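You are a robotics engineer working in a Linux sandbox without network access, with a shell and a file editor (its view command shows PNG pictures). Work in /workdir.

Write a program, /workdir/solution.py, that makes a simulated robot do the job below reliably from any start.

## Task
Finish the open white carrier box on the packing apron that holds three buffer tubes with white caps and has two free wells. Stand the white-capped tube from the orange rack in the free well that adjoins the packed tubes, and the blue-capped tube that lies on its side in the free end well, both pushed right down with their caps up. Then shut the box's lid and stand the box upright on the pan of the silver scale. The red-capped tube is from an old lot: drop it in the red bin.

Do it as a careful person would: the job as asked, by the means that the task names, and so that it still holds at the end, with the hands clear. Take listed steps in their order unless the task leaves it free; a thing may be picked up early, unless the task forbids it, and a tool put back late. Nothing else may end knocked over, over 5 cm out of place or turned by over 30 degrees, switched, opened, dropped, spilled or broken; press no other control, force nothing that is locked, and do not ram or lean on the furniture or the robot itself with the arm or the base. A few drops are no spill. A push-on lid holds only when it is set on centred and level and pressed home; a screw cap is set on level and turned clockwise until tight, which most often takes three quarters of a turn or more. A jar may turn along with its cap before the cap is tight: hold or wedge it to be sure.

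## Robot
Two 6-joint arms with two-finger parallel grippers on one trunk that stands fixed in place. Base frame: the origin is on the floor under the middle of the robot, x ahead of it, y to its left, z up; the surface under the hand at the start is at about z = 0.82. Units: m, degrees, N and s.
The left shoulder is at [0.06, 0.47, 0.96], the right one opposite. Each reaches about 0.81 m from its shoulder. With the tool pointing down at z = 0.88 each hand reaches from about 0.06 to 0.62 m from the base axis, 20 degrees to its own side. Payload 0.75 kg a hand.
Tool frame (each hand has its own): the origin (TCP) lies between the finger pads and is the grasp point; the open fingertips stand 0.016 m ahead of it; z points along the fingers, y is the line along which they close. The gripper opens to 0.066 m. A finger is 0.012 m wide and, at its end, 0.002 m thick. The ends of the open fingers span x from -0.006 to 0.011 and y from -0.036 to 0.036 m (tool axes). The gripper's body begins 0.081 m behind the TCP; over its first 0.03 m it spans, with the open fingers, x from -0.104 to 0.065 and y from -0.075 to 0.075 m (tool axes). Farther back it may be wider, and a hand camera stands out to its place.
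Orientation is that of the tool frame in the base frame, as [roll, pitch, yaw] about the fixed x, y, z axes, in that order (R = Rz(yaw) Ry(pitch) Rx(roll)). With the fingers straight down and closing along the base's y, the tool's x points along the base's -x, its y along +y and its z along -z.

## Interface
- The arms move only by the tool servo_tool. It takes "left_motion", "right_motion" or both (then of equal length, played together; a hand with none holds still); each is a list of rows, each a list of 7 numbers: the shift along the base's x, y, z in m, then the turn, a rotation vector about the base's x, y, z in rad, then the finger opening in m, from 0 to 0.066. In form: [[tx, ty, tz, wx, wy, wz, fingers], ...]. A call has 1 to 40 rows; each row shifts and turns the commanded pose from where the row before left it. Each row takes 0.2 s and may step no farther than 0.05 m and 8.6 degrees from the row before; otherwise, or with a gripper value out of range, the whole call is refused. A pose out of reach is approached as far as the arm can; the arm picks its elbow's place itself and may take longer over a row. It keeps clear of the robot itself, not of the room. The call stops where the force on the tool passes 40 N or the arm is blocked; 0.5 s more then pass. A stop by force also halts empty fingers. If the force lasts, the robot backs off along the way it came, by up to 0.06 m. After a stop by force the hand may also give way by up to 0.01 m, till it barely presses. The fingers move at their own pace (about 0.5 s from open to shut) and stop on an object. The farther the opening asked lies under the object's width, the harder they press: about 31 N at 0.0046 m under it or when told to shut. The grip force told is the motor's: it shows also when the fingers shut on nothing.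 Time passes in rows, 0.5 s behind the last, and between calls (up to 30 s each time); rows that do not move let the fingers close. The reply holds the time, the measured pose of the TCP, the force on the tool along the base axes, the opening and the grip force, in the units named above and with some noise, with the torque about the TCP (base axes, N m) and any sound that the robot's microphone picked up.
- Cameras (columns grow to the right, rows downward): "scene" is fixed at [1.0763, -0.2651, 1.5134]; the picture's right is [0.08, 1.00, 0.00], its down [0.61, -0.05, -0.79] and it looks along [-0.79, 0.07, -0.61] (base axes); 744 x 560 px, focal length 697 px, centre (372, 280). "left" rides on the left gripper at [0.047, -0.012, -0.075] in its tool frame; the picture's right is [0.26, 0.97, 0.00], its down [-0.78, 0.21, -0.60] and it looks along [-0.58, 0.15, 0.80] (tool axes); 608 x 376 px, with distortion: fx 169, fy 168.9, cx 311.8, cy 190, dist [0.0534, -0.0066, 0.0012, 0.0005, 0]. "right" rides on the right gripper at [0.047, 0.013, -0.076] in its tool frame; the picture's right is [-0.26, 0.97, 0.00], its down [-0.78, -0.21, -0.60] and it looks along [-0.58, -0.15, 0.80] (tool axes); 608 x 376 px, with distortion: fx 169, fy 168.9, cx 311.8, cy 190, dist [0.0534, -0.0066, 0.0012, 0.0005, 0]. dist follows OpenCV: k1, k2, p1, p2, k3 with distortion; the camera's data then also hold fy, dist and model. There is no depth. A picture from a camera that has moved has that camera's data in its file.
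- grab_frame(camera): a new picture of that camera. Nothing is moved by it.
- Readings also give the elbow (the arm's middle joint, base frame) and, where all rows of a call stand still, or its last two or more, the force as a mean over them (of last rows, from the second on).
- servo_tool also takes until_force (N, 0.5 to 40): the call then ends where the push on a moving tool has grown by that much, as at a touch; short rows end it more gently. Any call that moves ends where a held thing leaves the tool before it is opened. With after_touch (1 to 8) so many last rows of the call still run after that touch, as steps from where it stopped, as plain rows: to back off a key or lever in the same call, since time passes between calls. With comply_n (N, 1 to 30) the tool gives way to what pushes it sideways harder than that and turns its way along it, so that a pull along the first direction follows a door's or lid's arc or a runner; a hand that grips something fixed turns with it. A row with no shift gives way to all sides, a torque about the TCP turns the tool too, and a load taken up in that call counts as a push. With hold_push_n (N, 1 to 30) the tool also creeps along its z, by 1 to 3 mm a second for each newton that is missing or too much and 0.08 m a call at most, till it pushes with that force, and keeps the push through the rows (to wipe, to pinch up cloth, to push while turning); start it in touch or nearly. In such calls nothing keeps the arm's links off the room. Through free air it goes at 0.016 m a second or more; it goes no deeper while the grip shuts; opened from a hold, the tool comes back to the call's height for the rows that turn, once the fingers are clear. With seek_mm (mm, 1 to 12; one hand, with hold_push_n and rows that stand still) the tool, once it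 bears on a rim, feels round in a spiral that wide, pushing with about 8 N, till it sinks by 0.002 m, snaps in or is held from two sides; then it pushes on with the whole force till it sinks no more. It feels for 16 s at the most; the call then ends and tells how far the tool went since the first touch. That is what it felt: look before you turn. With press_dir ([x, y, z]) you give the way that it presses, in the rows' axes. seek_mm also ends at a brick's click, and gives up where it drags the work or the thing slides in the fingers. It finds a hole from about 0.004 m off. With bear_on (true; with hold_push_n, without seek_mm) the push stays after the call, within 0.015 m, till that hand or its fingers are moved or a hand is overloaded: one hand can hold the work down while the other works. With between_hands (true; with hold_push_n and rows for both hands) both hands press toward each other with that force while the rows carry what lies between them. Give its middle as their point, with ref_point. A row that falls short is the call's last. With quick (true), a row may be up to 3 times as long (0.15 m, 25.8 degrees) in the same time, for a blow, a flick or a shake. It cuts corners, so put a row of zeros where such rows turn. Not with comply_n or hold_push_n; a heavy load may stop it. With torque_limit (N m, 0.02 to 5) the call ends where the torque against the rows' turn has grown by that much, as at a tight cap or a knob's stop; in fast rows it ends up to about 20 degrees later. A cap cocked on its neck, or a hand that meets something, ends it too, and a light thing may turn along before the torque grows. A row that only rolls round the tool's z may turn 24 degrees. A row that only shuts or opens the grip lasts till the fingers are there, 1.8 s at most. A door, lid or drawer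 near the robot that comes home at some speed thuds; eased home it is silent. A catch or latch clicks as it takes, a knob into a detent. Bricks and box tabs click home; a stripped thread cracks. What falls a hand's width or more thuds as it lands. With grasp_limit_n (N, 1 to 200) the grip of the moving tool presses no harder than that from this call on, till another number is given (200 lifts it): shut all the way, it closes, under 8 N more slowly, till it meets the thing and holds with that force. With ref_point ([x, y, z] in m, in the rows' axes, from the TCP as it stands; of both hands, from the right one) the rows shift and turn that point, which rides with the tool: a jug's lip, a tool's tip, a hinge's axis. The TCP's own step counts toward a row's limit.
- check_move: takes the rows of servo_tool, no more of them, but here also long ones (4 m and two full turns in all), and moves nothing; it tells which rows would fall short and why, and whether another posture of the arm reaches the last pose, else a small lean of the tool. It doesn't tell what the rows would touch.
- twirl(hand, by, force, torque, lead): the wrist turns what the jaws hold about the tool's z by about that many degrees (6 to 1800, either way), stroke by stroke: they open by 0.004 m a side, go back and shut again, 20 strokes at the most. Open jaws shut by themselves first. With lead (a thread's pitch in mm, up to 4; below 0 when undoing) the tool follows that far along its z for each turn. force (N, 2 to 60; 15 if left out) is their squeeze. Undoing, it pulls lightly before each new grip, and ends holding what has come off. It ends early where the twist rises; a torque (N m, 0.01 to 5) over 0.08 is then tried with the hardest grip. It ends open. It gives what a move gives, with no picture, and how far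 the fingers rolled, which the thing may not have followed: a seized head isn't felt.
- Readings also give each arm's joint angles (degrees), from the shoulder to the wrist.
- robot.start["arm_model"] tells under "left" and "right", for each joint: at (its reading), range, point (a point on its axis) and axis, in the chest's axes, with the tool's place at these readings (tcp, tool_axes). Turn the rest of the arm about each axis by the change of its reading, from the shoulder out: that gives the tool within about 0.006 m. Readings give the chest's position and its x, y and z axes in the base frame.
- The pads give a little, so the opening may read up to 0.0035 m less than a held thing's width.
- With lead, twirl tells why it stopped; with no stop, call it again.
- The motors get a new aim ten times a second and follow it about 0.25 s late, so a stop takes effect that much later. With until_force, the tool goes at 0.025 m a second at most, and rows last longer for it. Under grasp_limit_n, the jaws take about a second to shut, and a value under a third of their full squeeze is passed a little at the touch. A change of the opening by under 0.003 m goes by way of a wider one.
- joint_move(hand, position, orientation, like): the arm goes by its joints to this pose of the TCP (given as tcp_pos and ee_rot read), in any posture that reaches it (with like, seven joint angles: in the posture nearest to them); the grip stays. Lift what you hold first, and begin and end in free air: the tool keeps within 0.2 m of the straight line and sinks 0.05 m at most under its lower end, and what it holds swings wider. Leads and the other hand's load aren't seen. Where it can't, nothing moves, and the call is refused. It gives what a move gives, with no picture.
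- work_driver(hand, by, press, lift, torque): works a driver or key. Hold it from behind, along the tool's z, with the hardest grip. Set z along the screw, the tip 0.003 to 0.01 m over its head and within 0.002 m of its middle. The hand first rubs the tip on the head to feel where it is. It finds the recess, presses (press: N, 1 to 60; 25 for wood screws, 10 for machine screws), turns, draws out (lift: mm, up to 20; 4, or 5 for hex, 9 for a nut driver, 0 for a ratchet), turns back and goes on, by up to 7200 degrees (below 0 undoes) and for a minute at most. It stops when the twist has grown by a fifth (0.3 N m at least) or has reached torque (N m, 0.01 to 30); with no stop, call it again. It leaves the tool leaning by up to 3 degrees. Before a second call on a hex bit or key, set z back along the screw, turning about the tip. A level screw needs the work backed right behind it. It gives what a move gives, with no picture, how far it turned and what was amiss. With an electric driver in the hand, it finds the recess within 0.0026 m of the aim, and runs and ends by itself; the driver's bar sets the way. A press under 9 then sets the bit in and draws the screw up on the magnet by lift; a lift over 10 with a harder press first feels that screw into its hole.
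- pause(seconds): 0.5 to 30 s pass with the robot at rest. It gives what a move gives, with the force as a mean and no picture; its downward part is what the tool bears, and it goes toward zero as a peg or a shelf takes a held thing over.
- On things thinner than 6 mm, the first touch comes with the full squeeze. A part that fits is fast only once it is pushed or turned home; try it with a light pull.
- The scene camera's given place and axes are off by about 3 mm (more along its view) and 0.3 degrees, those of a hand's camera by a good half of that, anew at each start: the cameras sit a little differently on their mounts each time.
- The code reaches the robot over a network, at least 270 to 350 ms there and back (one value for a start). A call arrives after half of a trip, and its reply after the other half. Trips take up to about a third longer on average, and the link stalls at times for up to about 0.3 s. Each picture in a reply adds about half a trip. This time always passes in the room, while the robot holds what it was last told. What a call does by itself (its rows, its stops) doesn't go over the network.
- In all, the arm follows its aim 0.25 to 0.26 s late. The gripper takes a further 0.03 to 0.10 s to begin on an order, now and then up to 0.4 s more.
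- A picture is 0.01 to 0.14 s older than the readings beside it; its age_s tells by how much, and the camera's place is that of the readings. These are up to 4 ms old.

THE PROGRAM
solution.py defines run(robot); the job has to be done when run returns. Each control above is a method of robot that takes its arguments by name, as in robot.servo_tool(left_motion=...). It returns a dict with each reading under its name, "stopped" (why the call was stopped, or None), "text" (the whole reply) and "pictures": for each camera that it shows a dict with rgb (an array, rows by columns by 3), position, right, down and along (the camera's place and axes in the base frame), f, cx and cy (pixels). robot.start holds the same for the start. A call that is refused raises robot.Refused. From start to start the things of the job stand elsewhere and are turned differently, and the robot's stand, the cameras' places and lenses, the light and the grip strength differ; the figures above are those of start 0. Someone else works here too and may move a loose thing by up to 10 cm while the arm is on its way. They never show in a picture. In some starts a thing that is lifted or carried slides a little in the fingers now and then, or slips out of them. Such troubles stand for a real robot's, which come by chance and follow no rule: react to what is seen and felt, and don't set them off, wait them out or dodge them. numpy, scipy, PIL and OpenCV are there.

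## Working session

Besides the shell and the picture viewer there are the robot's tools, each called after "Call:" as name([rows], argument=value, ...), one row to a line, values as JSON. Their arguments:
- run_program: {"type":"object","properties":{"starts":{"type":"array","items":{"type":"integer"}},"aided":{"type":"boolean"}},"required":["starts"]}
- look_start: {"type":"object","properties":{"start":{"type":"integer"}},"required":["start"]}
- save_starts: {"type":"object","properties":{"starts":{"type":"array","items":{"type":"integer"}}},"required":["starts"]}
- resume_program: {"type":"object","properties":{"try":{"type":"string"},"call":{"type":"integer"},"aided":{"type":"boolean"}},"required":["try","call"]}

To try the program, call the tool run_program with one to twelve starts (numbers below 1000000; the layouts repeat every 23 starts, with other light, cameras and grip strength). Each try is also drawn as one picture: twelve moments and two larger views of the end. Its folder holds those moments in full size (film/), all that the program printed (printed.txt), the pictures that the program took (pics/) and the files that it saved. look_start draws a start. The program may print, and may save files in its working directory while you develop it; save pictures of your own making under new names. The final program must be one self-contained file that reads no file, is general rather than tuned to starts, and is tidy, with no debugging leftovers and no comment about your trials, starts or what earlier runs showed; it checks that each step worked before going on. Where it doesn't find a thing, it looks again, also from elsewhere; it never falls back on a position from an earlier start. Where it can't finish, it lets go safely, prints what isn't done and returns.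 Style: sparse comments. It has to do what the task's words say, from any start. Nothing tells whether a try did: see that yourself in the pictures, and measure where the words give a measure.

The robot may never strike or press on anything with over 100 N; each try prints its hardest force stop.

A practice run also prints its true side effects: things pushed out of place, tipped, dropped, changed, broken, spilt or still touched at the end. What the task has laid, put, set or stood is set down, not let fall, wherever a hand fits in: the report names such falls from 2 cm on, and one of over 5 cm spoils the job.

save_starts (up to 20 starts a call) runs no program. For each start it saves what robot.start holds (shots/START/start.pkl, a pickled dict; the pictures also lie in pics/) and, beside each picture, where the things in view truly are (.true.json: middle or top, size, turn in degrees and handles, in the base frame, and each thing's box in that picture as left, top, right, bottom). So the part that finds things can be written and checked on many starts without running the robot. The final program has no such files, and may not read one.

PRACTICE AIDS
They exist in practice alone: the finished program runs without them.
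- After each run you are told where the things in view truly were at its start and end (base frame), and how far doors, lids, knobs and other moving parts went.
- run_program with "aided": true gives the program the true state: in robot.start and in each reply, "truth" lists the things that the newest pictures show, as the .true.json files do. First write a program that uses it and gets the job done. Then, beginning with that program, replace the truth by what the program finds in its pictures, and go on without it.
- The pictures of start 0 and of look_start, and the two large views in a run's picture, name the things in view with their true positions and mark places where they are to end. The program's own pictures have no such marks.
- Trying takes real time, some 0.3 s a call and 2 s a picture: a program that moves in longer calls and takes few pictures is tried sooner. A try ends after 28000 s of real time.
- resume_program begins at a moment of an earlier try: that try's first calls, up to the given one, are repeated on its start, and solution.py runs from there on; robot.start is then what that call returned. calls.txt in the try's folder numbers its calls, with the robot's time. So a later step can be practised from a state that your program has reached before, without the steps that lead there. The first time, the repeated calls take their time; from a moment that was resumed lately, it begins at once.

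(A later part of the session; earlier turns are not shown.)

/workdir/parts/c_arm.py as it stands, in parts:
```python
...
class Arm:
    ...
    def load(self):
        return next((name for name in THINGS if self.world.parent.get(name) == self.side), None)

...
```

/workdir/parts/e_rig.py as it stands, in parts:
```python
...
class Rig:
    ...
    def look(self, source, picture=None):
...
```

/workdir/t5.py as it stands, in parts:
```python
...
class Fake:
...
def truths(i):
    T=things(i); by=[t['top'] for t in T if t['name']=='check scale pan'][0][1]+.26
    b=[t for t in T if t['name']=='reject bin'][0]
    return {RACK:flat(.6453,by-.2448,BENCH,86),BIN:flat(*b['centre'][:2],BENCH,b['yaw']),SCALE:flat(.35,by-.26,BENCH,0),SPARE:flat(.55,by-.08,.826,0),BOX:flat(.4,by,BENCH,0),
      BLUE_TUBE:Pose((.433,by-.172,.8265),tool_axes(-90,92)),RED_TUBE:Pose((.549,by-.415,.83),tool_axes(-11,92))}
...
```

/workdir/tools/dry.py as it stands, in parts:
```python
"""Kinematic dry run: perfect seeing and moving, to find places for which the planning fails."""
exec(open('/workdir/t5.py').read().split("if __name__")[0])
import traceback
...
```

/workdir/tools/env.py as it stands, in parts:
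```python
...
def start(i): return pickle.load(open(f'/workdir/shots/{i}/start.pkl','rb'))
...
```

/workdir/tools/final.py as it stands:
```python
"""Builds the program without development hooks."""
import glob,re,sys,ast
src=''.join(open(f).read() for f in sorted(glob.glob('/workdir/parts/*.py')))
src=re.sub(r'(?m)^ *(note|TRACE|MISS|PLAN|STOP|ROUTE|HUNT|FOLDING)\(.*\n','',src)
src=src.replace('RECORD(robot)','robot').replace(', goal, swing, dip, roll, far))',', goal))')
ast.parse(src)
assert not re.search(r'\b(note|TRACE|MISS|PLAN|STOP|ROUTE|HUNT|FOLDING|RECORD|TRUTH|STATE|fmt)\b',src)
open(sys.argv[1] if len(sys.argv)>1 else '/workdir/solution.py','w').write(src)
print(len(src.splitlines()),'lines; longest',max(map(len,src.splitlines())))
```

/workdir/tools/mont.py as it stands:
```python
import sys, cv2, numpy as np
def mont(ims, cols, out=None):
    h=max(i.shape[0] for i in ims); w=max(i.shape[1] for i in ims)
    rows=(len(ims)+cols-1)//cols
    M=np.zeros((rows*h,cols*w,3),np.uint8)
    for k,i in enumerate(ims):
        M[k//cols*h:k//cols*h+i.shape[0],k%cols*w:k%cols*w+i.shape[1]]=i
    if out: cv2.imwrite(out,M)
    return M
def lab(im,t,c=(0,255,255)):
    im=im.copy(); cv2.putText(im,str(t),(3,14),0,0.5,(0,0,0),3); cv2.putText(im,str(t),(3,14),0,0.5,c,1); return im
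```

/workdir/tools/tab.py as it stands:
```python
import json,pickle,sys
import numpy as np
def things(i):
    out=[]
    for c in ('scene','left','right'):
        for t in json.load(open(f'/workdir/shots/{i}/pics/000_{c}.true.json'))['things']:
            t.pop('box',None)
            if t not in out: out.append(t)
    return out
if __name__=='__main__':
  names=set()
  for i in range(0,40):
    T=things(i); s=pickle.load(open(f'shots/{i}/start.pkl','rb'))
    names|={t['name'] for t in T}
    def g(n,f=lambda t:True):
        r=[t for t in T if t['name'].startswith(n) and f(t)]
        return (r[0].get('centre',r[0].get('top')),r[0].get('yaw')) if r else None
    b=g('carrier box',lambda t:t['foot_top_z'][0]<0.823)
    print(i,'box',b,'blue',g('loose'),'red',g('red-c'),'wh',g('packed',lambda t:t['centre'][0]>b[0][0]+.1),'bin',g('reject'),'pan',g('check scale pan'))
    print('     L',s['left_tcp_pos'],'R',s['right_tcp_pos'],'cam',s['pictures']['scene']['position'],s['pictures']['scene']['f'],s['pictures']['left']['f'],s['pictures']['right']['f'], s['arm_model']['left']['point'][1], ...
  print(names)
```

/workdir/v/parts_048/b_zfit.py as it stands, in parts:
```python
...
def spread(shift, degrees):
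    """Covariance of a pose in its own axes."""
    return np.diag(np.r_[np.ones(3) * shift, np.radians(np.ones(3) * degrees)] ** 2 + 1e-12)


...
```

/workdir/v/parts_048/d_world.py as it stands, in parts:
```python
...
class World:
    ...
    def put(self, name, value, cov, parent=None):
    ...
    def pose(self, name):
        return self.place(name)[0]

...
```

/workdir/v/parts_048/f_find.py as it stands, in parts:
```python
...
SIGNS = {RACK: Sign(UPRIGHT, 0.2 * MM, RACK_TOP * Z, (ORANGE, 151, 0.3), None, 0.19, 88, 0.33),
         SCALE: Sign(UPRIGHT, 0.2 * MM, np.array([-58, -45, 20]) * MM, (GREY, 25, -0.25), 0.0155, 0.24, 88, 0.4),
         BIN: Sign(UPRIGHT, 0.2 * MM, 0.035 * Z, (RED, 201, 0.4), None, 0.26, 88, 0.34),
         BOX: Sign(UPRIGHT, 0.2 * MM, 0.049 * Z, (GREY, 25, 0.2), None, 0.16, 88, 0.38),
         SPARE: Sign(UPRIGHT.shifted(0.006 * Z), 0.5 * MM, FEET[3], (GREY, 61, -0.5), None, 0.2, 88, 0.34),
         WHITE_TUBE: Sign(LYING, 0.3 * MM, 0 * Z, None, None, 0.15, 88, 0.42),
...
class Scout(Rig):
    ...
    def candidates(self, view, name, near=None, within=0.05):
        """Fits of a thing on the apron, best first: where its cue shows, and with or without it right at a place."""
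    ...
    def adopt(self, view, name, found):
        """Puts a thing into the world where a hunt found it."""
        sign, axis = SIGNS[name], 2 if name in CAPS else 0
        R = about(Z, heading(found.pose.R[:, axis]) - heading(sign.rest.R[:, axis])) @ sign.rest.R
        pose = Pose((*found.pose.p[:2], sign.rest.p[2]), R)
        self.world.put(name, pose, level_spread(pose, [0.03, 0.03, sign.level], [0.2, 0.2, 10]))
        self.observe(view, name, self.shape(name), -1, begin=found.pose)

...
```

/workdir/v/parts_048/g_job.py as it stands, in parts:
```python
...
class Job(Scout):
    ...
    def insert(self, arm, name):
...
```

```bash
cd /workdir && ls shots | tr '\n' ' '; cat t5.py; grep -n "def spare_shape" -B6 -A22 parts/b_zshapes.py
```

```text
0 1 10 11 12 13 132 14 142 144 145 146 147 148 149 15 150 151 152 155 16 17 18 19 2 20 21 22 23 24 25 250 26 27 28 29 3 30 31 32 33 34 35 36 37 38 39 4 5 6 7 8 9 exec(open('tools/env.py').read())
from tab import things
cv2.setNumThreads(1)
def nop(*a): pass
TRACE=HUNT=PLAN=MISS=ROUTE=STOP=note=nop
import os; SHOW=os.environ.get('SHOW'); IMS=[]
class Fake:
    def __init__(s,i): s.start=start(i)
def truths(i):
    T=things(i); by=[t['top'] for t in T if t['name']=='check scale pan'][0][1]+.26
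    b=[t for t in T if t['name']=='reject bin'][0]
    return {RACK:flat(.6453,by-.2448,BENCH,86),BIN:flat(*b['centre'][:2],BENCH,b['yaw']),SCALE:flat(.35,by-.26,BENCH,0),SPARE:flat(.55,by-.08,.826,0),BOX:flat(.4,by,BENCH,0),
      BLUE_TUBE:Pose((.433,by-.172,.8265),tool_axes(-90,92)),RED_TUBE:Pose((.549,by-.415,.83),tool_axes(-11,92))}
def judge(job,v,name,TR):
    for n in TR: job.world.forget(n)
    for n in TR:
        if n==name: break
        job.world.put(n,TR[n],spread(.001,1))
    t=time.time(); F=job.candidates(v,name); t=time.time()-t; true=TR[name]; ax=2 if name in CAPS else 0
    ok=[norm((f.pose.p-true.p)[:2])<.018 and (angle(f.pose.R[:,ax],true.R[:,ax])<25 or name in(RACK,BIN,SPARE) and angle(f.pose.R[:,ax],true.R[:,ax])>160) for f in F]
    wrong=[f for f in F if norm((f.pose@SIGNS[name].spot-true@SIGNS[name].spot)[:2])>.03 and norm((f.pose.p-true.p)[:2])>.04]
    if SHOW:
        im=bgr(v).copy(); sh=job.bare_shape(name); im[v.free==0]//=2; im[v.free==0,0]+=60
        for f,c in list(zip(F,((0,200,0),(255,0,0),(0,0,255))))[::-1]:
            for u in in_picture(v,f.pose,sh(f.pose.inv@v.pose.p))[1]: cv2.circle(im,tuple(np.round(u*16).astype(int)),12,c,-1,cv2.LINE_AA,4)
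        IMS.append(lab(im,' '.join('%.2f'%f.merit for f in F[:3])))
    r=ok.index(True) if any(ok) else -1
    return '| %s %d %.2f/%.2f'%(name[:3],r,F[r].merit if r>=0 else 0,wrong[0].merit if wrong else 0)
if __name__=='__main__':
  names=[n for n in THINGS if n.split()[0].split('-')[0] in sys.argv[1].split(',')]
  HN=[n for n in THINGS if n.split()[0].split('-')[0] in os.environ.get('HN',sys.argv[1]).split(',')]
  for a in sys.argv[2:]:
    if a[0]=='r': print()
    if a.startswith('runs'):
        i=int(a.split('start')[1]); job=Scout(Fake(i%23)); TR=truths(i%23); L=load(a); f=open(a+'/hunts.pkl','rb'); done=set()
        while True:
            try: k,cam,name,P,free=pickle.load(f)
            except EOFError: break
            if k in done or name not in HN or L[k][0]!='grab_frame' or cam.split()[0] not in L[k][2]['pictures']: continue
            done.add(k); v=View(L[k][2]['pictures'][cam.split()[0]]); v.pose=Pose(*P); v.camera=cam; v.free=np.unpackbits(free)[:v.free.size].reshape(v.free.shape)
            print(i,k,cam[0],*[judge(job,v,n,TR)+'%s'%('*' if v.sees(v.project(TR[n]@SIGNS[n].spot)) else ' ') for n in names],end='  ',flush=True)
    else:
        i=int(a); job=Scout(Fake(i)); v=job.look('scene',job.robot.start['pictures']['scene'])
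        print('%2d'%i,*[judge(job,v,n,truths(i)) for n in names],flush=True)
  if SHOW: mont([cv2.resize(i,(620,int(620*i.shape[0]/i.shape[1]))) for i in IMS],3,'v/a.png')
66-    return shape
67-
68-
69-FEET = np.array([(x, y, 0) for x in (-14, 14) for y in (-58, 58)]) * MM
70-
71-
72:def spare_shape(eye):
73-    """The other box, by the black fixture that it stands in."""
74-    parts, wall = [segment((-BOX_X, -BOX_Y, BOX_TOP), (-BOX_X, BOX_Y, BOX_TOP), weight=0.5)], 0.021 * Z
75-    for out, along, inner in ((21.5 * MM * X, 66.5 * MM * Y, BOX_X * X), (66.5 * MM * Y, 21.5 * MM * X, BOX_Y * Y)):
76-        for s in (-1, 1):
77-            near = (eye - s * out) @ (s * out) > 0
78-            middle, side = s * out - 0.006 * Z * near, (BOX_X, BOX_Y, 0) - inner
79-            parts.append(segment(middle - along, middle + along, s * out + (eye - middle) * near, step=5 * MM))
80-            if near:
81-                parts.append(segment(s * inner + wall - side, s * inner + wall + side, Z, weight=1.5))
82-    parts.append(segment((0.022, -BOX_Y, 0.07), (0.022, BOX_Y, 0.07), weight=0.3))
83-    parts += [segment((s * BOX_X, t * BOX_Y, 0.022), (s * BOX_X, t * BOX_Y, BOX_TOP), weight=0.5)
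84-              for s in (-1, 1) for t in (-1, 1)]
85-    return clear_of_plates(np.vstack(parts), eye, box_plates(120)[:5])
86-
87-
88-# A tube's frame: origin in the middle of its cap, z away from its tip. The label's blue band goes only part way round.
89-TIP, BAND = (CAP / 2 - TUBE) * Z, -28.8 * MM * Z
90-
91-
92-def tube_shape(channel=None, upright=False):
93-    """The cap's colour is in the channel; a white cap that stands upright is brightest on top."""
94-    look = {} if channel is None else {"channel": channel}
```

```bash
cd /workdir && cat > t20.py <<'EOF'
"""what look_round makes of the spare box from the start pictures alone"""
exec(open('/workdir/t5.py').read().split("if __name__")[0])
for a in sys.argv[1:]:
    i=int(a); job=Scout(Fake(i)); TR=truths(i%23); P=job.robot.start['pictures']
    scene=job.look('scene',P['scene']); out=[]
    for n in (RACK,BIN,SCALE):
        F=job.candidates(scene,n)
        if F and F[0].merit>SIGNS[n].proof+.1: job.adopt(scene,n,F[0])
        else: job.world.put(n,TR[n],spread(.001,1)); out.append(n+'?')
    F=job.candidates(scene,SPARE)
    for f in F[:3]: out.append('%.2f d%s y%.0f |'%(f.merit,((f.pose.p-TR[SPARE].p)[:2]*1e3).round(),f.pose.yaw))
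    if F and F[0].merit>.44:
        job.adopt(scene,SPARE,F[0]); p=job.world.pose(SPARE); out.append('ADOPT %s %.0f'%(((p.p-TR[SPARE].p)*1e3).round(),p.yaw))
    print(i,*out,flush=True)
EOF
OMP_NUM_THREADS=1 python t20.py 145 148 142 144 147 149 150 151 152 146 155
```

```text
145 0.61 d[-1.  5.] y-180 | 0.60 d[-2.  3.] y0 | 0.59 d[-2.  3.] y180 | ADOPT [-3. -3. -0.] -180
148 0.71 d[ 6. -0.] y-0 | 0.68 d[ 6. -3.] y-180 | 0.47 d[ 5. -2.] y-179 | ADOPT [ 5. -4.  0.] -0
142 0.52 d[0. 2.] y-180 | 0.51 d[1. 3.] y-1 | 0.48 d[2. 1.] y-179 | ADOPT [0. 2. 0.] -180
144 0.76 d[ 0. -8.] y0 | 0.75 d[-0.  3.] y0 | 0.67 d[ 0. -2.] y-180 | ADOPT [ 1. -4.  0.] 0
147 0.60 d[7. 7.] y0 | 0.54 d[7. 8.] y-180 | 0.25 d[ -40. -336.] y173 | ADOPT [ 7.  2. -0.] 0
149 0.63 d[6. 6.] y-0 | 0.60 d[ 6. 18.] y0 | 0.59 d[ 6. 12.] y180 | ADOPT [ 6. 13.  0.] -0
150 0.58 d[ 1. -1.] y-0 | 0.51 d[ 1. -2.] y180 | 0.31 d[ -17. -551.] y-90 | ADOPT [-0. -1.  0.] -0
151 0.63 d[-4.  5.] y179 | 0.60 d[-4.  5.] y-1 | 0.39 d[  1. 284.] y-1 | ADOPT [-4.  4.  0.] -179
152 0.77 d[-4. 13.] y-0 | 0.69 d[-4. 12.] y180 | 0.66 d[-5. 16.] y180 | ADOPT [-2.  9. -0.] -0
146 0.76 d[ 6. -6.] y-0 | 0.65 d[7. 2.] y-0 | 0.59 d[ 6. -7.] y180 | ADOPT [ 7. -6.  0.] -0
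155 0.62 d[-11.   1.] y-0 | 0.56 d[-11.   1.] y180 | 0.50 d[ 16. 268.] y-179 | ADOPT [-9. -0.  0.] 0
```

```bash
cd /workdir && cat > solution.py <<'EOF'
def run(robot):
    s = robot.start
    print({k: s[k] for k in s if "tcp_pos" in k or "joint angles" in k})
EOF
awk '{printf "%s:%s%s ", $1,$2,substr($4,1,1)}' runs/048_start148/calls.txt | cut -c1-1500
```

```text
1:10.9s 2:13.6s 3:14.0g 4:19.8s 5:20.2g 6:28.6s 7:35.4s 8:35.7g 9:40.2s 10:40.7g 11:43.5s 12:43.9g 13:46.4s 14:46.8g 15:49.2s 16:50.9s 17:53.8s 18:54.2g 19:62.5s 20:62.9g 21:65.8s 22:66.2g 23:73.0s 24:73.5g 25:76.0s 26:76.3g 27:76.9g 28:80.9s 29:81.2g 30:81.9g 31:85.1s 32:85.5g 33:86.1g 34:89.0s 35:90.9s 36:91.3g 37:91.9g 38:94.5s 39:96.4s 40:98.4s 41:100.3s 42:100.7g 43:101.3g 44:104.0s 45:105.8s 46:107.7s 47:109.6s 48:110.0g 49:110.6g 50:113.8s 51:115.7s 52:118.2s 53:118.6g 54:119.3g 55:122.3s 56:124.0s 57:126.7s 58:135.9s 59:137.4s 60:142.2s 61:142.6g 62:148.7s 63:149.1g 64:157.7s 65:158.1g 66:164.9s 67:165.2g 68:168.2s 69:168.6g 70:171.0s 71:171.4g 72:173.6s 73:175.5s 74:177.4s 75:179.0s 76:181.6s 77:182.0g 78:188.8s 79:189.2g 80:192.2s 81:192.6g 82:199.8s 83:200.2g 84:202.7s 85:203.2g 86:203.8g 87:207.7s 88:208.2g 89:208.8g 90:211.9s 91:212.3g 92:212.8g 93:215.7s 94:217.6s 95:219.4s 96:221.3s 97:223.2s 98:223.6g 99:224.2g 100:226.9s 101:227.3g 102:227.9g 103:231.0s 104:233.1s 105:235.4s 106:235.8g 107:236.4g 108:239.6s 109:241.3s 110:244.1s 111:253.3s 112:255.4s 113:260.6s 114:261.0g 115:265.7s 116:266.1g 117:268.7s 118:269.1g 119:271.9s 120:272.3g 121:275.1s 122:277.0s 123:278.5s 124:280.1s 125:281.8s 126:283.5s 127:285.6s 128:287.7s 129:290.0s 130:292.5s 131:295.1s 132:297.6s 133:300.5s 134:302.9s 135:305.8s 136:306.2g 137:309.3s 138:310.0g 139:312.4s 140:314.3s 141:317.0s 142:319.5s 143:325.7s 144:326.0g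 145:333.6s 146:334.0g 147:336.8s 148:337.2g 149:340.7s 150:342.8
```

Call:
resume_program(try="048_start148", call=18, aided=true)

```text
start 148: the program ran to its end; ended at 55 s after 0 calls; force stops 0; side effects: packed dial box1 is still touched; picture: runs/050_start148/film.png
truly, at the start (base frame, m): packed small tube middle [0.636, -0.062, 0.846], turned -90.0 degrees; fourth well of the carrier box in dial pocket 3 top [0.4, 0.115, 0.822], turned -90.0 degrees; loose small tube middle [0.433, -0.023, 0.826], turned 0.0 degrees; last well of the carrier box in dial pocket 3 top [0.4, 0.1, 0.822], turned -90.0 degrees; box lid middle [0.417, 0.13, 0.883], turned to 120.0 degrees (shut 0.0, open 115.0); carrier box middle [0.4, 0.13, 0.845], turned -90.0 degrees; check scale pan top [0.368, -0.13, 0.838], turned -90.0 degrees; red-capped old-lot tube middle [0.53, -0.281, 0.83], turned -101.0 degrees; reject bin middle [0.309, -0.387, 0.855], turned 147.0 degrees; packed small tube middle [0.4, 0.13, 0.845], turned -16.0 degrees; packed small tube middle [0.4, 0.145, 0.845], turned -53.0 degrees; packed small tube middle [0.4, 0.16, 0.845], turned -90.0 degrees; check scale tare button middle [0.292, -0.175, 0.839], slid to -0.0 (shut 0.0, open 0.002); check scale middle [0.35, -0.13, 0.829], turned -90.0 degrees; box lid middle [0.567, 0.05, 0.889], turned to 120.0 degrees (shut 0.0, open 115.0); carrier box middle [0.55, 0.05, 0.851], turned -90.0 degrees
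truly, at the end (base frame, m): packed small tube middle [0.635, -0.061, 0.868], turned -90.0 degrees; fourth well of the carrier box in dial pocket 3 top [0.4, 0.115, 0.822], turned -90.0 degrees; loose small tube middle [0.433, -0.023, 0.826], turned 0.0 degrees; last well of the carrier box in dial pocket 3 top [0.4, 0.1, 0.822], turned -90.0 degrees; box lid middle [0.417, 0.13, 0.883], turned to 120.0 degrees (shut 0.0, open 115.0); carrier box middle [0.4, 0.13, 0.845], turned -90.0 degrees; check scale pan top [0.368, -0.13, 0.838], turned -90.0 degrees; red-capped old-lot tube middle [0.53, -0.281, 0.83], turned -101.0 degrees; reject bin middle [0.309, -0.387, 0.855], turned 147.0 degrees; tube rack middle [0.644, -0.115, 0.831], turned -93.0 degrees; marker pen middle [0.715, -0.115, 0.829], turned -84.0 degrees; box lid middle [0.567, 0.05, 0.889], turned to 120.0 degrees (shut 0.0, open 115.0); carrier box middle [0.55, 0.05, 0.851], turned -90.0 degrees; steel tray middle [0.535, -0.285, 0.828], turned -95.0 degrees; hex key middle [0.7, 0.21, 0.822], turned -100.0 degrees; check scale middle [0.35, -0.13, 0.829], turned -90.0 degrees
truly, parts that move: box lid turns from 0 (shut) to 115 (open) degrees: 120 at the start, 120 to 120 on the way, 120 at the end; check scale tare button slides from 0 (shut) to 2 (open) mm: -0 at the start, -0 to -0 on the way, -0 at the end; box lid turns from 0 (shut) to 115 (open) degrees: 120 at the start, 120 to 120 on the way, 120 at the end; top drawer slides from 0 (shut) to 340 (open) mm: 0 at the start, 0 to 0 on the way, 0 at the end; box lid turns from 0 (shut) to 115 (open) degrees: 120 at the start, 120 to 120 on the way, 120 at the end; index button slides from 0 (shut) to 4 (open) mm: -0 at the start, -0 to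 -0 on the way, -0 at the end; check button slides from 0 (shut) to 4 (open) mm: -0 at the start, -0 to -0 on the way, -0 at the end; reset button slides from 0 (shut) to 4 (open) mm: -0 at the start, -0 to -0 on the way, -0 at the end
{'left_tcp_pos': [0.2169, 0.4836, 1.1159], 'left_joint angles': [-5.6, -50.6, 0.0, 119.9, 0.5, 90.0, -0.2], 'right_tcp_pos': [0.6407, -0.0725, 0.9028], 'right_joint angles': [29.7, 48.3, 0.0, 61.3, 47.3, 23.1, -52.1]}
```

Call:
resume_program(try="048_start148", call=20, aided=true)

```text
start 148: the program ran to its end; ended at 63 s after 0 calls; force stops 0; side effects: packed dial box1 is still touched; picture: runs/051_start148/film.png
truly, at the start (base frame, m): packed small tube middle [0.636, -0.062, 0.846], turned -90.0 degrees; fourth well of the carrier box in dial pocket 3 top [0.4, 0.115, 0.822], turned -90.0 degrees; loose small tube middle [0.433, -0.023, 0.826], turned 0.0 degrees; last well of the carrier box in dial pocket 3 top [0.4, 0.1, 0.822], turned -90.0 degrees; box lid middle [0.417, 0.13, 0.883], turned to 120.0 degrees (shut 0.0, open 115.0); carrier box middle [0.4, 0.13, 0.845], turned -90.0 degrees; check scale pan top [0.368, -0.13, 0.838], turned -90.0 degrees; red-capped old-lot tube middle [0.53, -0.281, 0.83], turned -101.0 degrees; reject bin middle [0.309, -0.387, 0.855], turned 147.0 degrees; packed small tube middle [0.4, 0.13, 0.845], turned -16.0 degrees; packed small tube middle [0.4, 0.145, 0.845], turned -53.0 degrees; packed small tube middle [0.4, 0.16, 0.845], turned -90.0 degrees; check scale tare button middle [0.292, -0.175, 0.839], slid to -0.0 (shut 0.0, open 0.002); check scale middle [0.35, -0.13, 0.829], turned -90.0 degrees; box lid middle [0.567, 0.05, 0.889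], turned to 120.0 degrees (shut 0.0, open 115.0); carrier box middle [0.55, 0.05, 0.851], turned -90.0 degrees
truly, at the end (base frame, m): packed small tube middle [0.372, 0.111, 0.924], turned -110.0 degrees; fourth well of the carrier box in dial pocket 3 top [0.4, 0.115, 0.822], turned -90.0 degrees; loose small tube middle [0.433, -0.023, 0.826], turned 0.0 degrees; last well of the carrier box in dial pocket 3 top [0.4, 0.1, 0.822], turned -90.0 degrees; box lid middle [0.417, 0.13, 0.883], turned to 120.0 degrees (shut 0.0, open 115.0); carrier box middle [0.4, 0.13, 0.845], turned -90.0 degrees; check scale pan top [0.368, -0.13, 0.838], turned -90.0 degrees; red-capped old-lot tube middle [0.53, -0.281, 0.83], turned -101.0 degrees; reject bin middle [0.309, -0.387, 0.855], turned 147.0 degrees; packed small tube middle [0.4, 0.13, 0.845], turned -16.0 degrees; packed small tube middle [0.4, 0.145, 0.845], turned -53.0 degrees; packed small tube middle [0.4, 0.16, 0.845], turned -90.0 degrees; box lid middle [0.567, 0.05, 0.889], turned to 120.0 degrees (shut 0.0, open 115.0); carrier box middle [0.55, 0.05, 0.851], turned -90.0 degrees; check scale middle [0.35, -0.13, 0.829], turned -90.0 degrees; top drawer middle [0.342, 0.19, 0.655], slid to 0.0 (shut 0.0, open 0.34)
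truly, parts that move: box lid turns from 0 (shut) to 115 (open) degrees: 120 at the start, 120 to 120 on the way, 120 at the end; check scale tare button slides from 0 (shut) to 2 (open) mm: -0 at the start, -0 to -0 on the way, -0 at the end; box lid turns from 0 (shut) to 115 (open) degrees: 120 at the start, 120 to 120 on the way, 120 at the end; top drawer slides from 0 (shut) to 340 (open) mm: 0 at the start, 0 to 0 on the way, 0 at the end
{'left_tcp_pos': [0.2169, 0.4836, 1.1158], 'left_joint angles': [-5.6, -50.6, 0.0, 119.9, 0.5, 90.0, -0.2], 'right_tcp_pos': [0.3704, 0.1002, 0.949], 'right_joint angles': [72.0, 37.9, 0.0, 75.7, -75.7, 38.1, 100.0]}
```

View /workdir/runs/048_start148/pics/025_right.png

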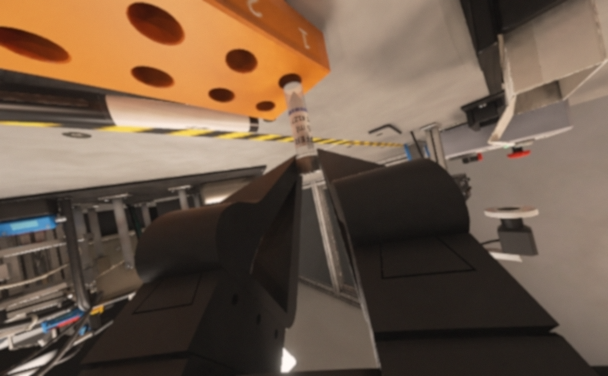

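```bash
cd /workdir && cat > /tmp/t.py <<'EOF'
import sys,json,glob; sys.path.insert(0,'/workdir/tools')
from mont import *
ims=[]
for s in (148,145):
    for f in sorted(glob.glob(f'runs/048_start{s}/pics/*scene.png')):
        J=json.load(open(f[:-3]+'json')); d=np.array([.565,.05,.88])-J['position']; z=d@J['along']
        u,v=int(J['cx']+J['f']*(d@J['right'])/z),int(J['cy']+J['f']*(d@J['down'])/z)
        im=cv2.imread(f)[v-40:v+40,u-55:u+55]
        if '000_' in f: ref=im
        print(s,f[-13:],np.abs(im.astype(int)-ref).mean().round(1))
        ims.append(lab(cv2.resize(im,None,fx=2.4,fy=2.4,interpolation=cv2.INTER_CUBIC),f[-13:]))
mont(ims,5,'v/spare_b.png')
for s in (148,145,147):
  print(s)
  for f in sorted(glob.glob(f'runs/048_start{s}/pics/*t.json')):
    J=json.load(open(f))
    if J['position'][0]>.43 and int(f.split('/')[-1][:3])>30: print('  ',f[-14:],np.round(J['position'],3),np.round(J['along'],2))
EOF
python /tmp/t.py
```

```text
148 000_scene.png 0.0
148 082_scene.png 10.7
148 191_scene.png 9.4
148 199_scene.png 13.3
148 216_scene.png 13.3
145 000_scene.png 0.0
145 085_scene.png 12.6
145 212_scene.png 10.6
145 220_scene.png 14.1
145 237_scene.png 14.1
148
   087_right.json [ 0.451 -0.028  0.984] [-0.17 -0.33 -0.93]
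   090_right.json [ 0.452 -0.026  0.95 ] [-0.17 -0.32 -0.93]
   092_right.json [ 0.45  -0.023  0.934] [-0.18 -0.32 -0.93]
   099_right.json [ 0.452 -0.021  0.954] [-0.17 -0.31 -0.93]
   201_right.json [ 0.495 -0.281  0.97 ] [ 0.64 -0.05 -0.77]
   203_right.json [ 0.496 -0.257  0.974] [ 0.48 -0.3  -0.82]
   205_right.json [ 0.496 -0.258  0.94 ] [ 0.48 -0.3  -0.82]
   207_right.json [ 0.496 -0.258  0.924] [ 0.49 -0.3  -0.82]
   213_right.json [ 0.497 -0.257  0.945] [ 0.49 -0.29 -0.82]
145
   090_right.json [ 0.449 -0.027  0.977] [-0.15 -0.38 -0.91]
   093_right.json [ 0.449 -0.024  0.943] [-0.14 -0.38 -0.92]
   095_right.json [ 0.448 -0.023  0.928] [-0.14 -0.38 -0.91]
   101_right.json [ 0.451 -0.022  0.946] [-0.13 -0.38 -0.92]
   222_right.json [ 0.492 -0.281  0.967] [ 0.63 -0.05 -0.77]
   224_right.json [ 0.496 -0.257  0.973] [ 0.48 -0.33 -0.81]
   226_right.json [ 0.496 -0.256  0.939] [ 0.48 -0.33 -0.81]
   228_right.json [ 0.496 -0.257  0.923] [ 0.48 -0.33 -0.81]
   234_right.json [ 0.497 -0.257  0.943] [ 0.48 -0.33 -0.81]
147
   080_right.json [ 0.448 -0.024  0.975] [-0.13 -0.41 -0.9 ]
   083_right.json [ 0.448 -0.023  0.94 ] [-0.12 -0.41 -0.9 ]
   085_right.json [ 0.448 -0.02   0.925] [-0.12 -0.41 -0.9 ]
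   092_right.json [ 0.449 -0.021  0.944] [-0.12 -0.41 -0.91]
   187_right.json [ 0.495 -0.28   0.968] [ 0.63 -0.06 -0.77]
   189_right.json [ 0.498 -0.257  0.973] [ 0.49 -0.34 -0.8 ]
   191_right.json [ 0.496 -0.257  0.934] [ 0.48 -0.34 -0.81]
   193_right.json [ 0.497 -0.256  0.921] [ 0.49 -0.34 -0.8 ]
   201_right.json [ 0.497 -0.257  0.942] [ 0.49 -0.34 -0.8 ]
```

View /workdir/v/spare_b.png

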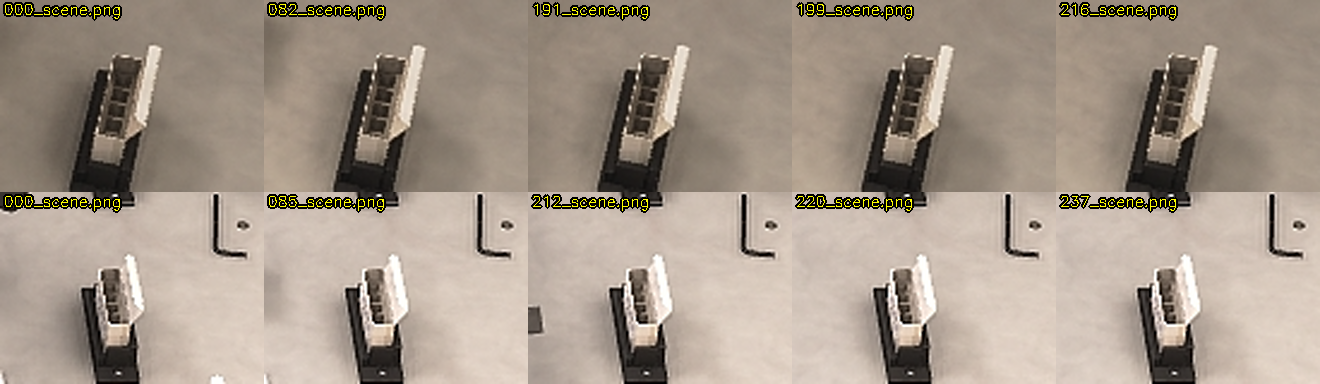

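```bash
cd /workdir && cat > solution.py <<'EOF'
def run(robot):
    for c in ("scene", "left"):
        T = robot.grab_frame(camera=c)["truth"]
        T = T["things"] if isinstance(T, dict) else T
        print(c, [(t.get("centre"), t.get("now")) for t in T if t["name"] == "box lid"])
EOF
```

```text
(no output)
```

Call:
resume_program(try="048_start148", call=120, aided=true)

```text
start 148: the program ran to its end; ended at 274 s after 2 calls; force stops 0; side effects: none; picture: runs/052_start148/film.png
truly, at the start (base frame, m): packed small tube middle [0.636, -0.062, 0.846], turned -90.0 degrees; fourth well of the carrier box in dial pocket 3 top [0.4, 0.115, 0.822], turned -90.0 degrees; loose small tube middle [0.433, -0.023, 0.826], turned 0.0 degrees; last well of the carrier box in dial pocket 3 top [0.4, 0.1, 0.822], turned -90.0 degrees; box lid middle [0.417, 0.13, 0.883], turned to 120.0 degrees (shut 0.0, open 115.0); carrier box middle [0.4, 0.13, 0.845], turned -90.0 degrees; check scale pan top [0.368, -0.13, 0.838], turned -90.0 degrees; red-capped old-lot tube middle [0.53, -0.281, 0.83], turned -101.0 degrees; reject bin middle [0.309, -0.387, 0.855], turned 147.0 degrees; packed small tube middle [0.4, 0.13, 0.845], turned -16.0 degrees; packed small tube middle [0.4, 0.145, 0.845], turned -53.0 degrees; packed small tube middle [0.4, 0.16, 0.845], turned -90.0 degrees; check scale tare button middle [0.292, -0.175, 0.839], slid to -0.0 (shut 0.0, open 0.002); check scale middle [0.35, -0.13, 0.829], turned -90.0 degrees; box lid middle [0.567, 0.05, 0.889], turned to 120.0 degrees (shut 0.0, open 115.0); carrier box middle [0.55, 0.05, 0.851], turned -90.0 degrees
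truly, at the end (base frame, m): packed small tube middle [0.4, 0.115, 0.845], turned -106.0 degrees; fourth well of the carrier box in dial pocket 3 top [0.399, 0.116, 0.822], turned -91.0 degrees; loose small tube middle [0.399, 0.1, 0.845], turned 35.0 degrees; last well of the carrier box in dial pocket 3 top [0.399, 0.101, 0.822], turned -91.0 degrees; box lid middle [0.417, 0.13, 0.883], turned to 120.1 degrees (shut 0.0, open 115.0); carrier box middle [0.4, 0.131, 0.845], turned -91.0 degrees; check scale pan top [0.368, -0.13, 0.838], turned -90.0 degrees; red-capped old-lot tube middle [0.53, -0.281, 0.83], turned -101.0 degrees; reject bin middle [0.309, -0.387, 0.855], turned 147.0 degrees; packed small tube middle [0.4, 0.131, 0.845], turned -17.0 degrees; packed small tube middle [0.4, 0.146, 0.845], turned -54.0 degrees; packed small tube middle [0.4, 0.161, 0.845], turned -91.0 degrees; carrier box middle [0.55, 0.05, 0.851], turned -90.0 degrees; box lid middle [0.567, 0.05, 0.889], turned to 120.0 degrees (shut 0.0, open 115.0); check scale middle [0.35, -0.13, 0.829], turned -90.0 degrees; hex key middle [0.7, 0.21, 0.822], turned -100.0 degrees
truly, parts that move: box lid turns from 0 (shut) to 115 (open) degrees: 120 at the start, 120 to 120 on the way, 120 at the end; check scale tare button slides from 0 (shut) to 2 (open) mm: -0 at the start, -0 to -0 on the way, -0 at the end; box lid turns from 0 (shut) to 115 (open) degrees: 120 at the start, 120 to 120 on the way, 120 at the end; top drawer slides from 0 (shut) to 340 (open) mm: 0 at the start, 0 to 0 on the way, 0 at the end; check button slides from 0 (shut) to 4 (open) mm: -0 at the start, -0 to -0 on the way, -0 at the end; box lid turns from 0 (shut) to 115 (open) degrees: 120 at the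 start, 120 to 120.1 on the way, 120.1 at the end; box lid turns from 0 (shut) to 115 (open) degrees: 120 at the start, 120 to 120 on the way, 120 at the end; index button slides from 0 (shut) to 4 (open) mm: -0 at the start, -0 to -0 on the way, -0 at the end
scene [([0.417, 0.13, 0.883], 120.1), ([0.567, 0.05, 0.889], 120.0)]
left [([0.417, 0.13, 0.883], 120.1), ([0.567, 0.05, 0.889], 120.0)]
```

Call:
resume_program(try="048_start148", call=185, aided=true)

```text
start 148: the program ran to its end; ended at 423 s after 2 calls; force stops 0; side effects: none; picture: runs/053_start148/film.png
truly, at the start (base frame, m): packed small tube middle [0.636, -0.062, 0.846], turned -90.0 degrees; fourth well of the carrier box in dial pocket 3 top [0.4, 0.115, 0.822], turned -90.0 degrees; loose small tube middle [0.433, -0.023, 0.826], turned 0.0 degrees; last well of the carrier box in dial pocket 3 top [0.4, 0.1, 0.822], turned -90.0 degrees; box lid middle [0.417, 0.13, 0.883], turned to 120.0 degrees (shut 0.0, open 115.0); carrier box middle [0.4, 0.13, 0.845], turned -90.0 degrees; check scale pan top [0.368, -0.13, 0.838], turned -90.0 degrees; red-capped old-lot tube middle [0.53, -0.281, 0.83], turned -101.0 degrees; reject bin middle [0.309, -0.387, 0.855], turned 147.0 degrees; packed small tube middle [0.4, 0.13, 0.845], turned -16.0 degrees; packed small tube middle [0.4, 0.145, 0.845], turned -53.0 degrees; packed small tube middle [0.4, 0.16, 0.845], turned -90.0 degrees; check scale tare button middle [0.292, -0.175, 0.839], slid to -0.0 (shut 0.0, open 0.002); check scale middle [0.35, -0.13, 0.829], turned -90.0 degrees; box lid middle [0.567, 0.05, 0.889], turned to 120.0 degrees (shut 0.0, open 115.0); carrier box middle [0.55, 0.05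, 0.851], turned -90.0 degrees
truly, at the end (base frame, m): fourth well of the carrier box in dial pocket 3 top [0.371, -0.147, 0.84], turned -80.0 degrees; last well of the carrier box in dial pocket 3 top [0.373, -0.162, 0.84], turned -80.0 degrees; box lid middle [0.366, -0.133, 0.889], turned to -0.0 degrees (shut 0.0, open 115.0); carrier box middle [0.368, -0.132, 0.863], turned -80.0 degrees; check scale pan top [0.368, -0.13, 0.838], turned -90.0 degrees; red-capped old-lot tube middle [0.296, -0.409, 0.83], turned 38.0 degrees; reject bin middle [0.309, -0.387, 0.855], turned 147.0 degrees; print button middle [0.513, -0.515, 0.9], slid to -0.0 (shut 0.0, open 0.004); index button middle [0.546, 0.513, 0.895], slid to -0.0 (shut 0.0, open 0.004); check button middle [0.546, 0.449, 0.895], slid to -0.0 (shut 0.0, open 0.004); reset button middle [0.546, 0.577, 0.895], slid to -0.0 (shut 0.0, open 0.004); emergency stop button middle [0.55, 0.641, 0.916], slid to 0.0 (shut 0.0, open 0.007); check scale tare button middle [0.292, -0.175, 0.839], slid to -0.0 (shut 0.0, open 0.002); label printer middle [0.551, -0.485, 0.857], turned -90.0 degrees; printer lid middle [0.591, -0.485, 0.902], turned to -0.0 degrees (shut 0.0, open 105.0)
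truly, parts that move: box lid turns from 0 (shut) to 115 (open) degrees: 120 at the start, 120 to 120 on the way, 120 at the end; check scale tare button slides from 0 (shut) to 2 (open) mm: -0 at the start, -0 to -0 on the way, -0 at the end; box lid turns from 0 (shut) to 115 (open) degrees: 120 at the start, 120 to 120 on the way, 120 at the end; box lid turns from 0 (shut) to 115 (open) degrees: 120.1 at the start, 120.1 to 120.1 on the way, 120.1 at the end; box lid turns from 0 (shut) to 115 (open) degrees: 111.6 at the start, -0 to 111.6 on the way, -0 at the end; box lid turns from 0 (shut) to 115 (open) degrees: 96 at the start, 96 to 96 on the way, 96 at the end; box lid turns from 0 (shut) to 115 (open) degrees: 86.4 at the start, 86.4 to 86.4 on the way, 86.4 at the end; box lid turns from 0 (shut) to 115 (open) degrees: 69.4 at the start, 23.2 to 69.4 on the way, 23.2 at the end
scene [([0.366, -0.133, 0.889], -0.0)]
left [([0.366, -0.133, 0.889], -0.0)]
```

```bash
cd /workdir && cat > /tmp/t.py <<'EOF'
import sys,json,glob; sys.path.insert(0,'/workdir/tools')
from mont import *
ims=[]
for s in (152,151):
    fs=sorted(glob.glob(f'runs/048_start{s}/pics/*right.png'))[-6:-2]
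    for f in fs:
        J=json.load(open(f[:-3]+'json')); print(s,f[-13:],np.round(J['position'],3),np.round(J['along'],2))
        ims.append(lab(cv2.resize(cv2.imread(f)[60:260,190:420],None,fx=1.45,fy=1.45,interpolation=cv2.INTER_CUBIC),f[-13:]))
mont(ims,4,'v/tray_a.png')
EOF
python /tmp/t.py
```

```text
152 196_right.png [ 0.51  -0.416  0.973] [ 0.55  0.15 -0.82]
152 198_right.png [ 0.511 -0.418  0.943] [ 0.55  0.15 -0.82]
152 200_right.png [ 0.512 -0.417  0.925] [ 0.55  0.15 -0.82]
152 207_right.png [ 0.512 -0.417  0.942] [ 0.56  0.15 -0.82]
151 199_right.png [ 0.489 -0.303  0.976] [ 0.51 -0.32 -0.8 ]
151 201_right.png [ 0.493 -0.304  0.94 ] [ 0.5  -0.32 -0.8 ]
151 203_right.png [ 0.493 -0.304  0.924] [ 0.51 -0.32 -0.8 ]
151 209_right.png [ 0.494 -0.303  0.939] [ 0.51 -0.32 -0.8 ]
```

View /workdir/v/tray_a.png

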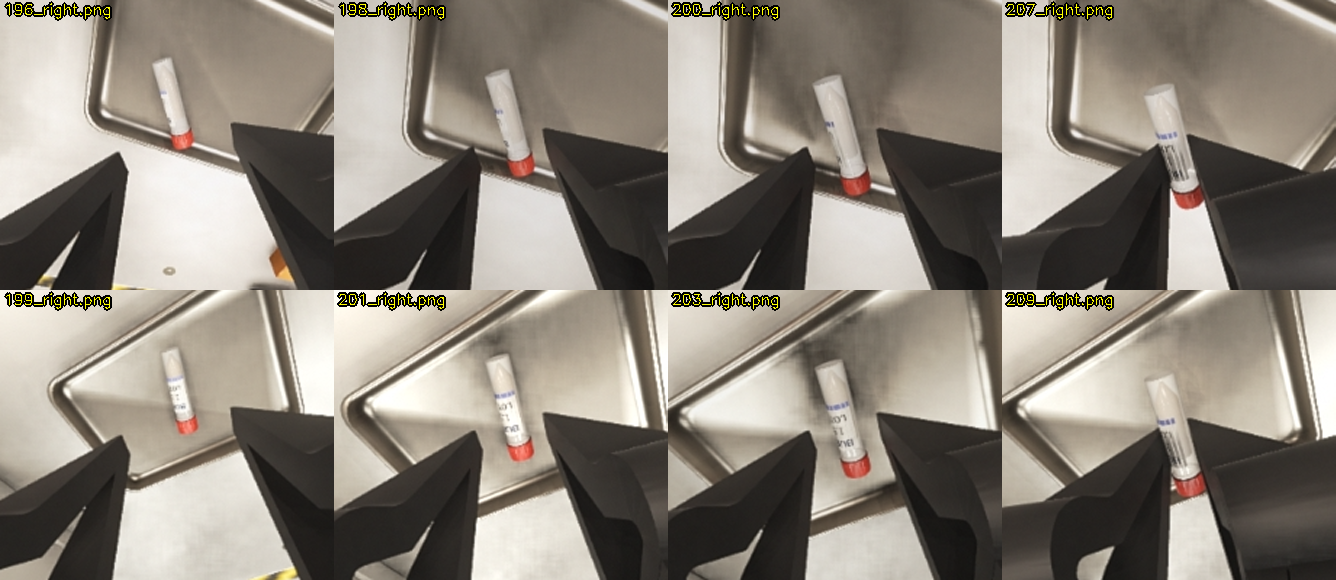

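```bash
cd /workdir && python tools/final.py && cmp solution.py v/sol_048.py && echo same
```

```text
1918 lines; longest 119
same
```

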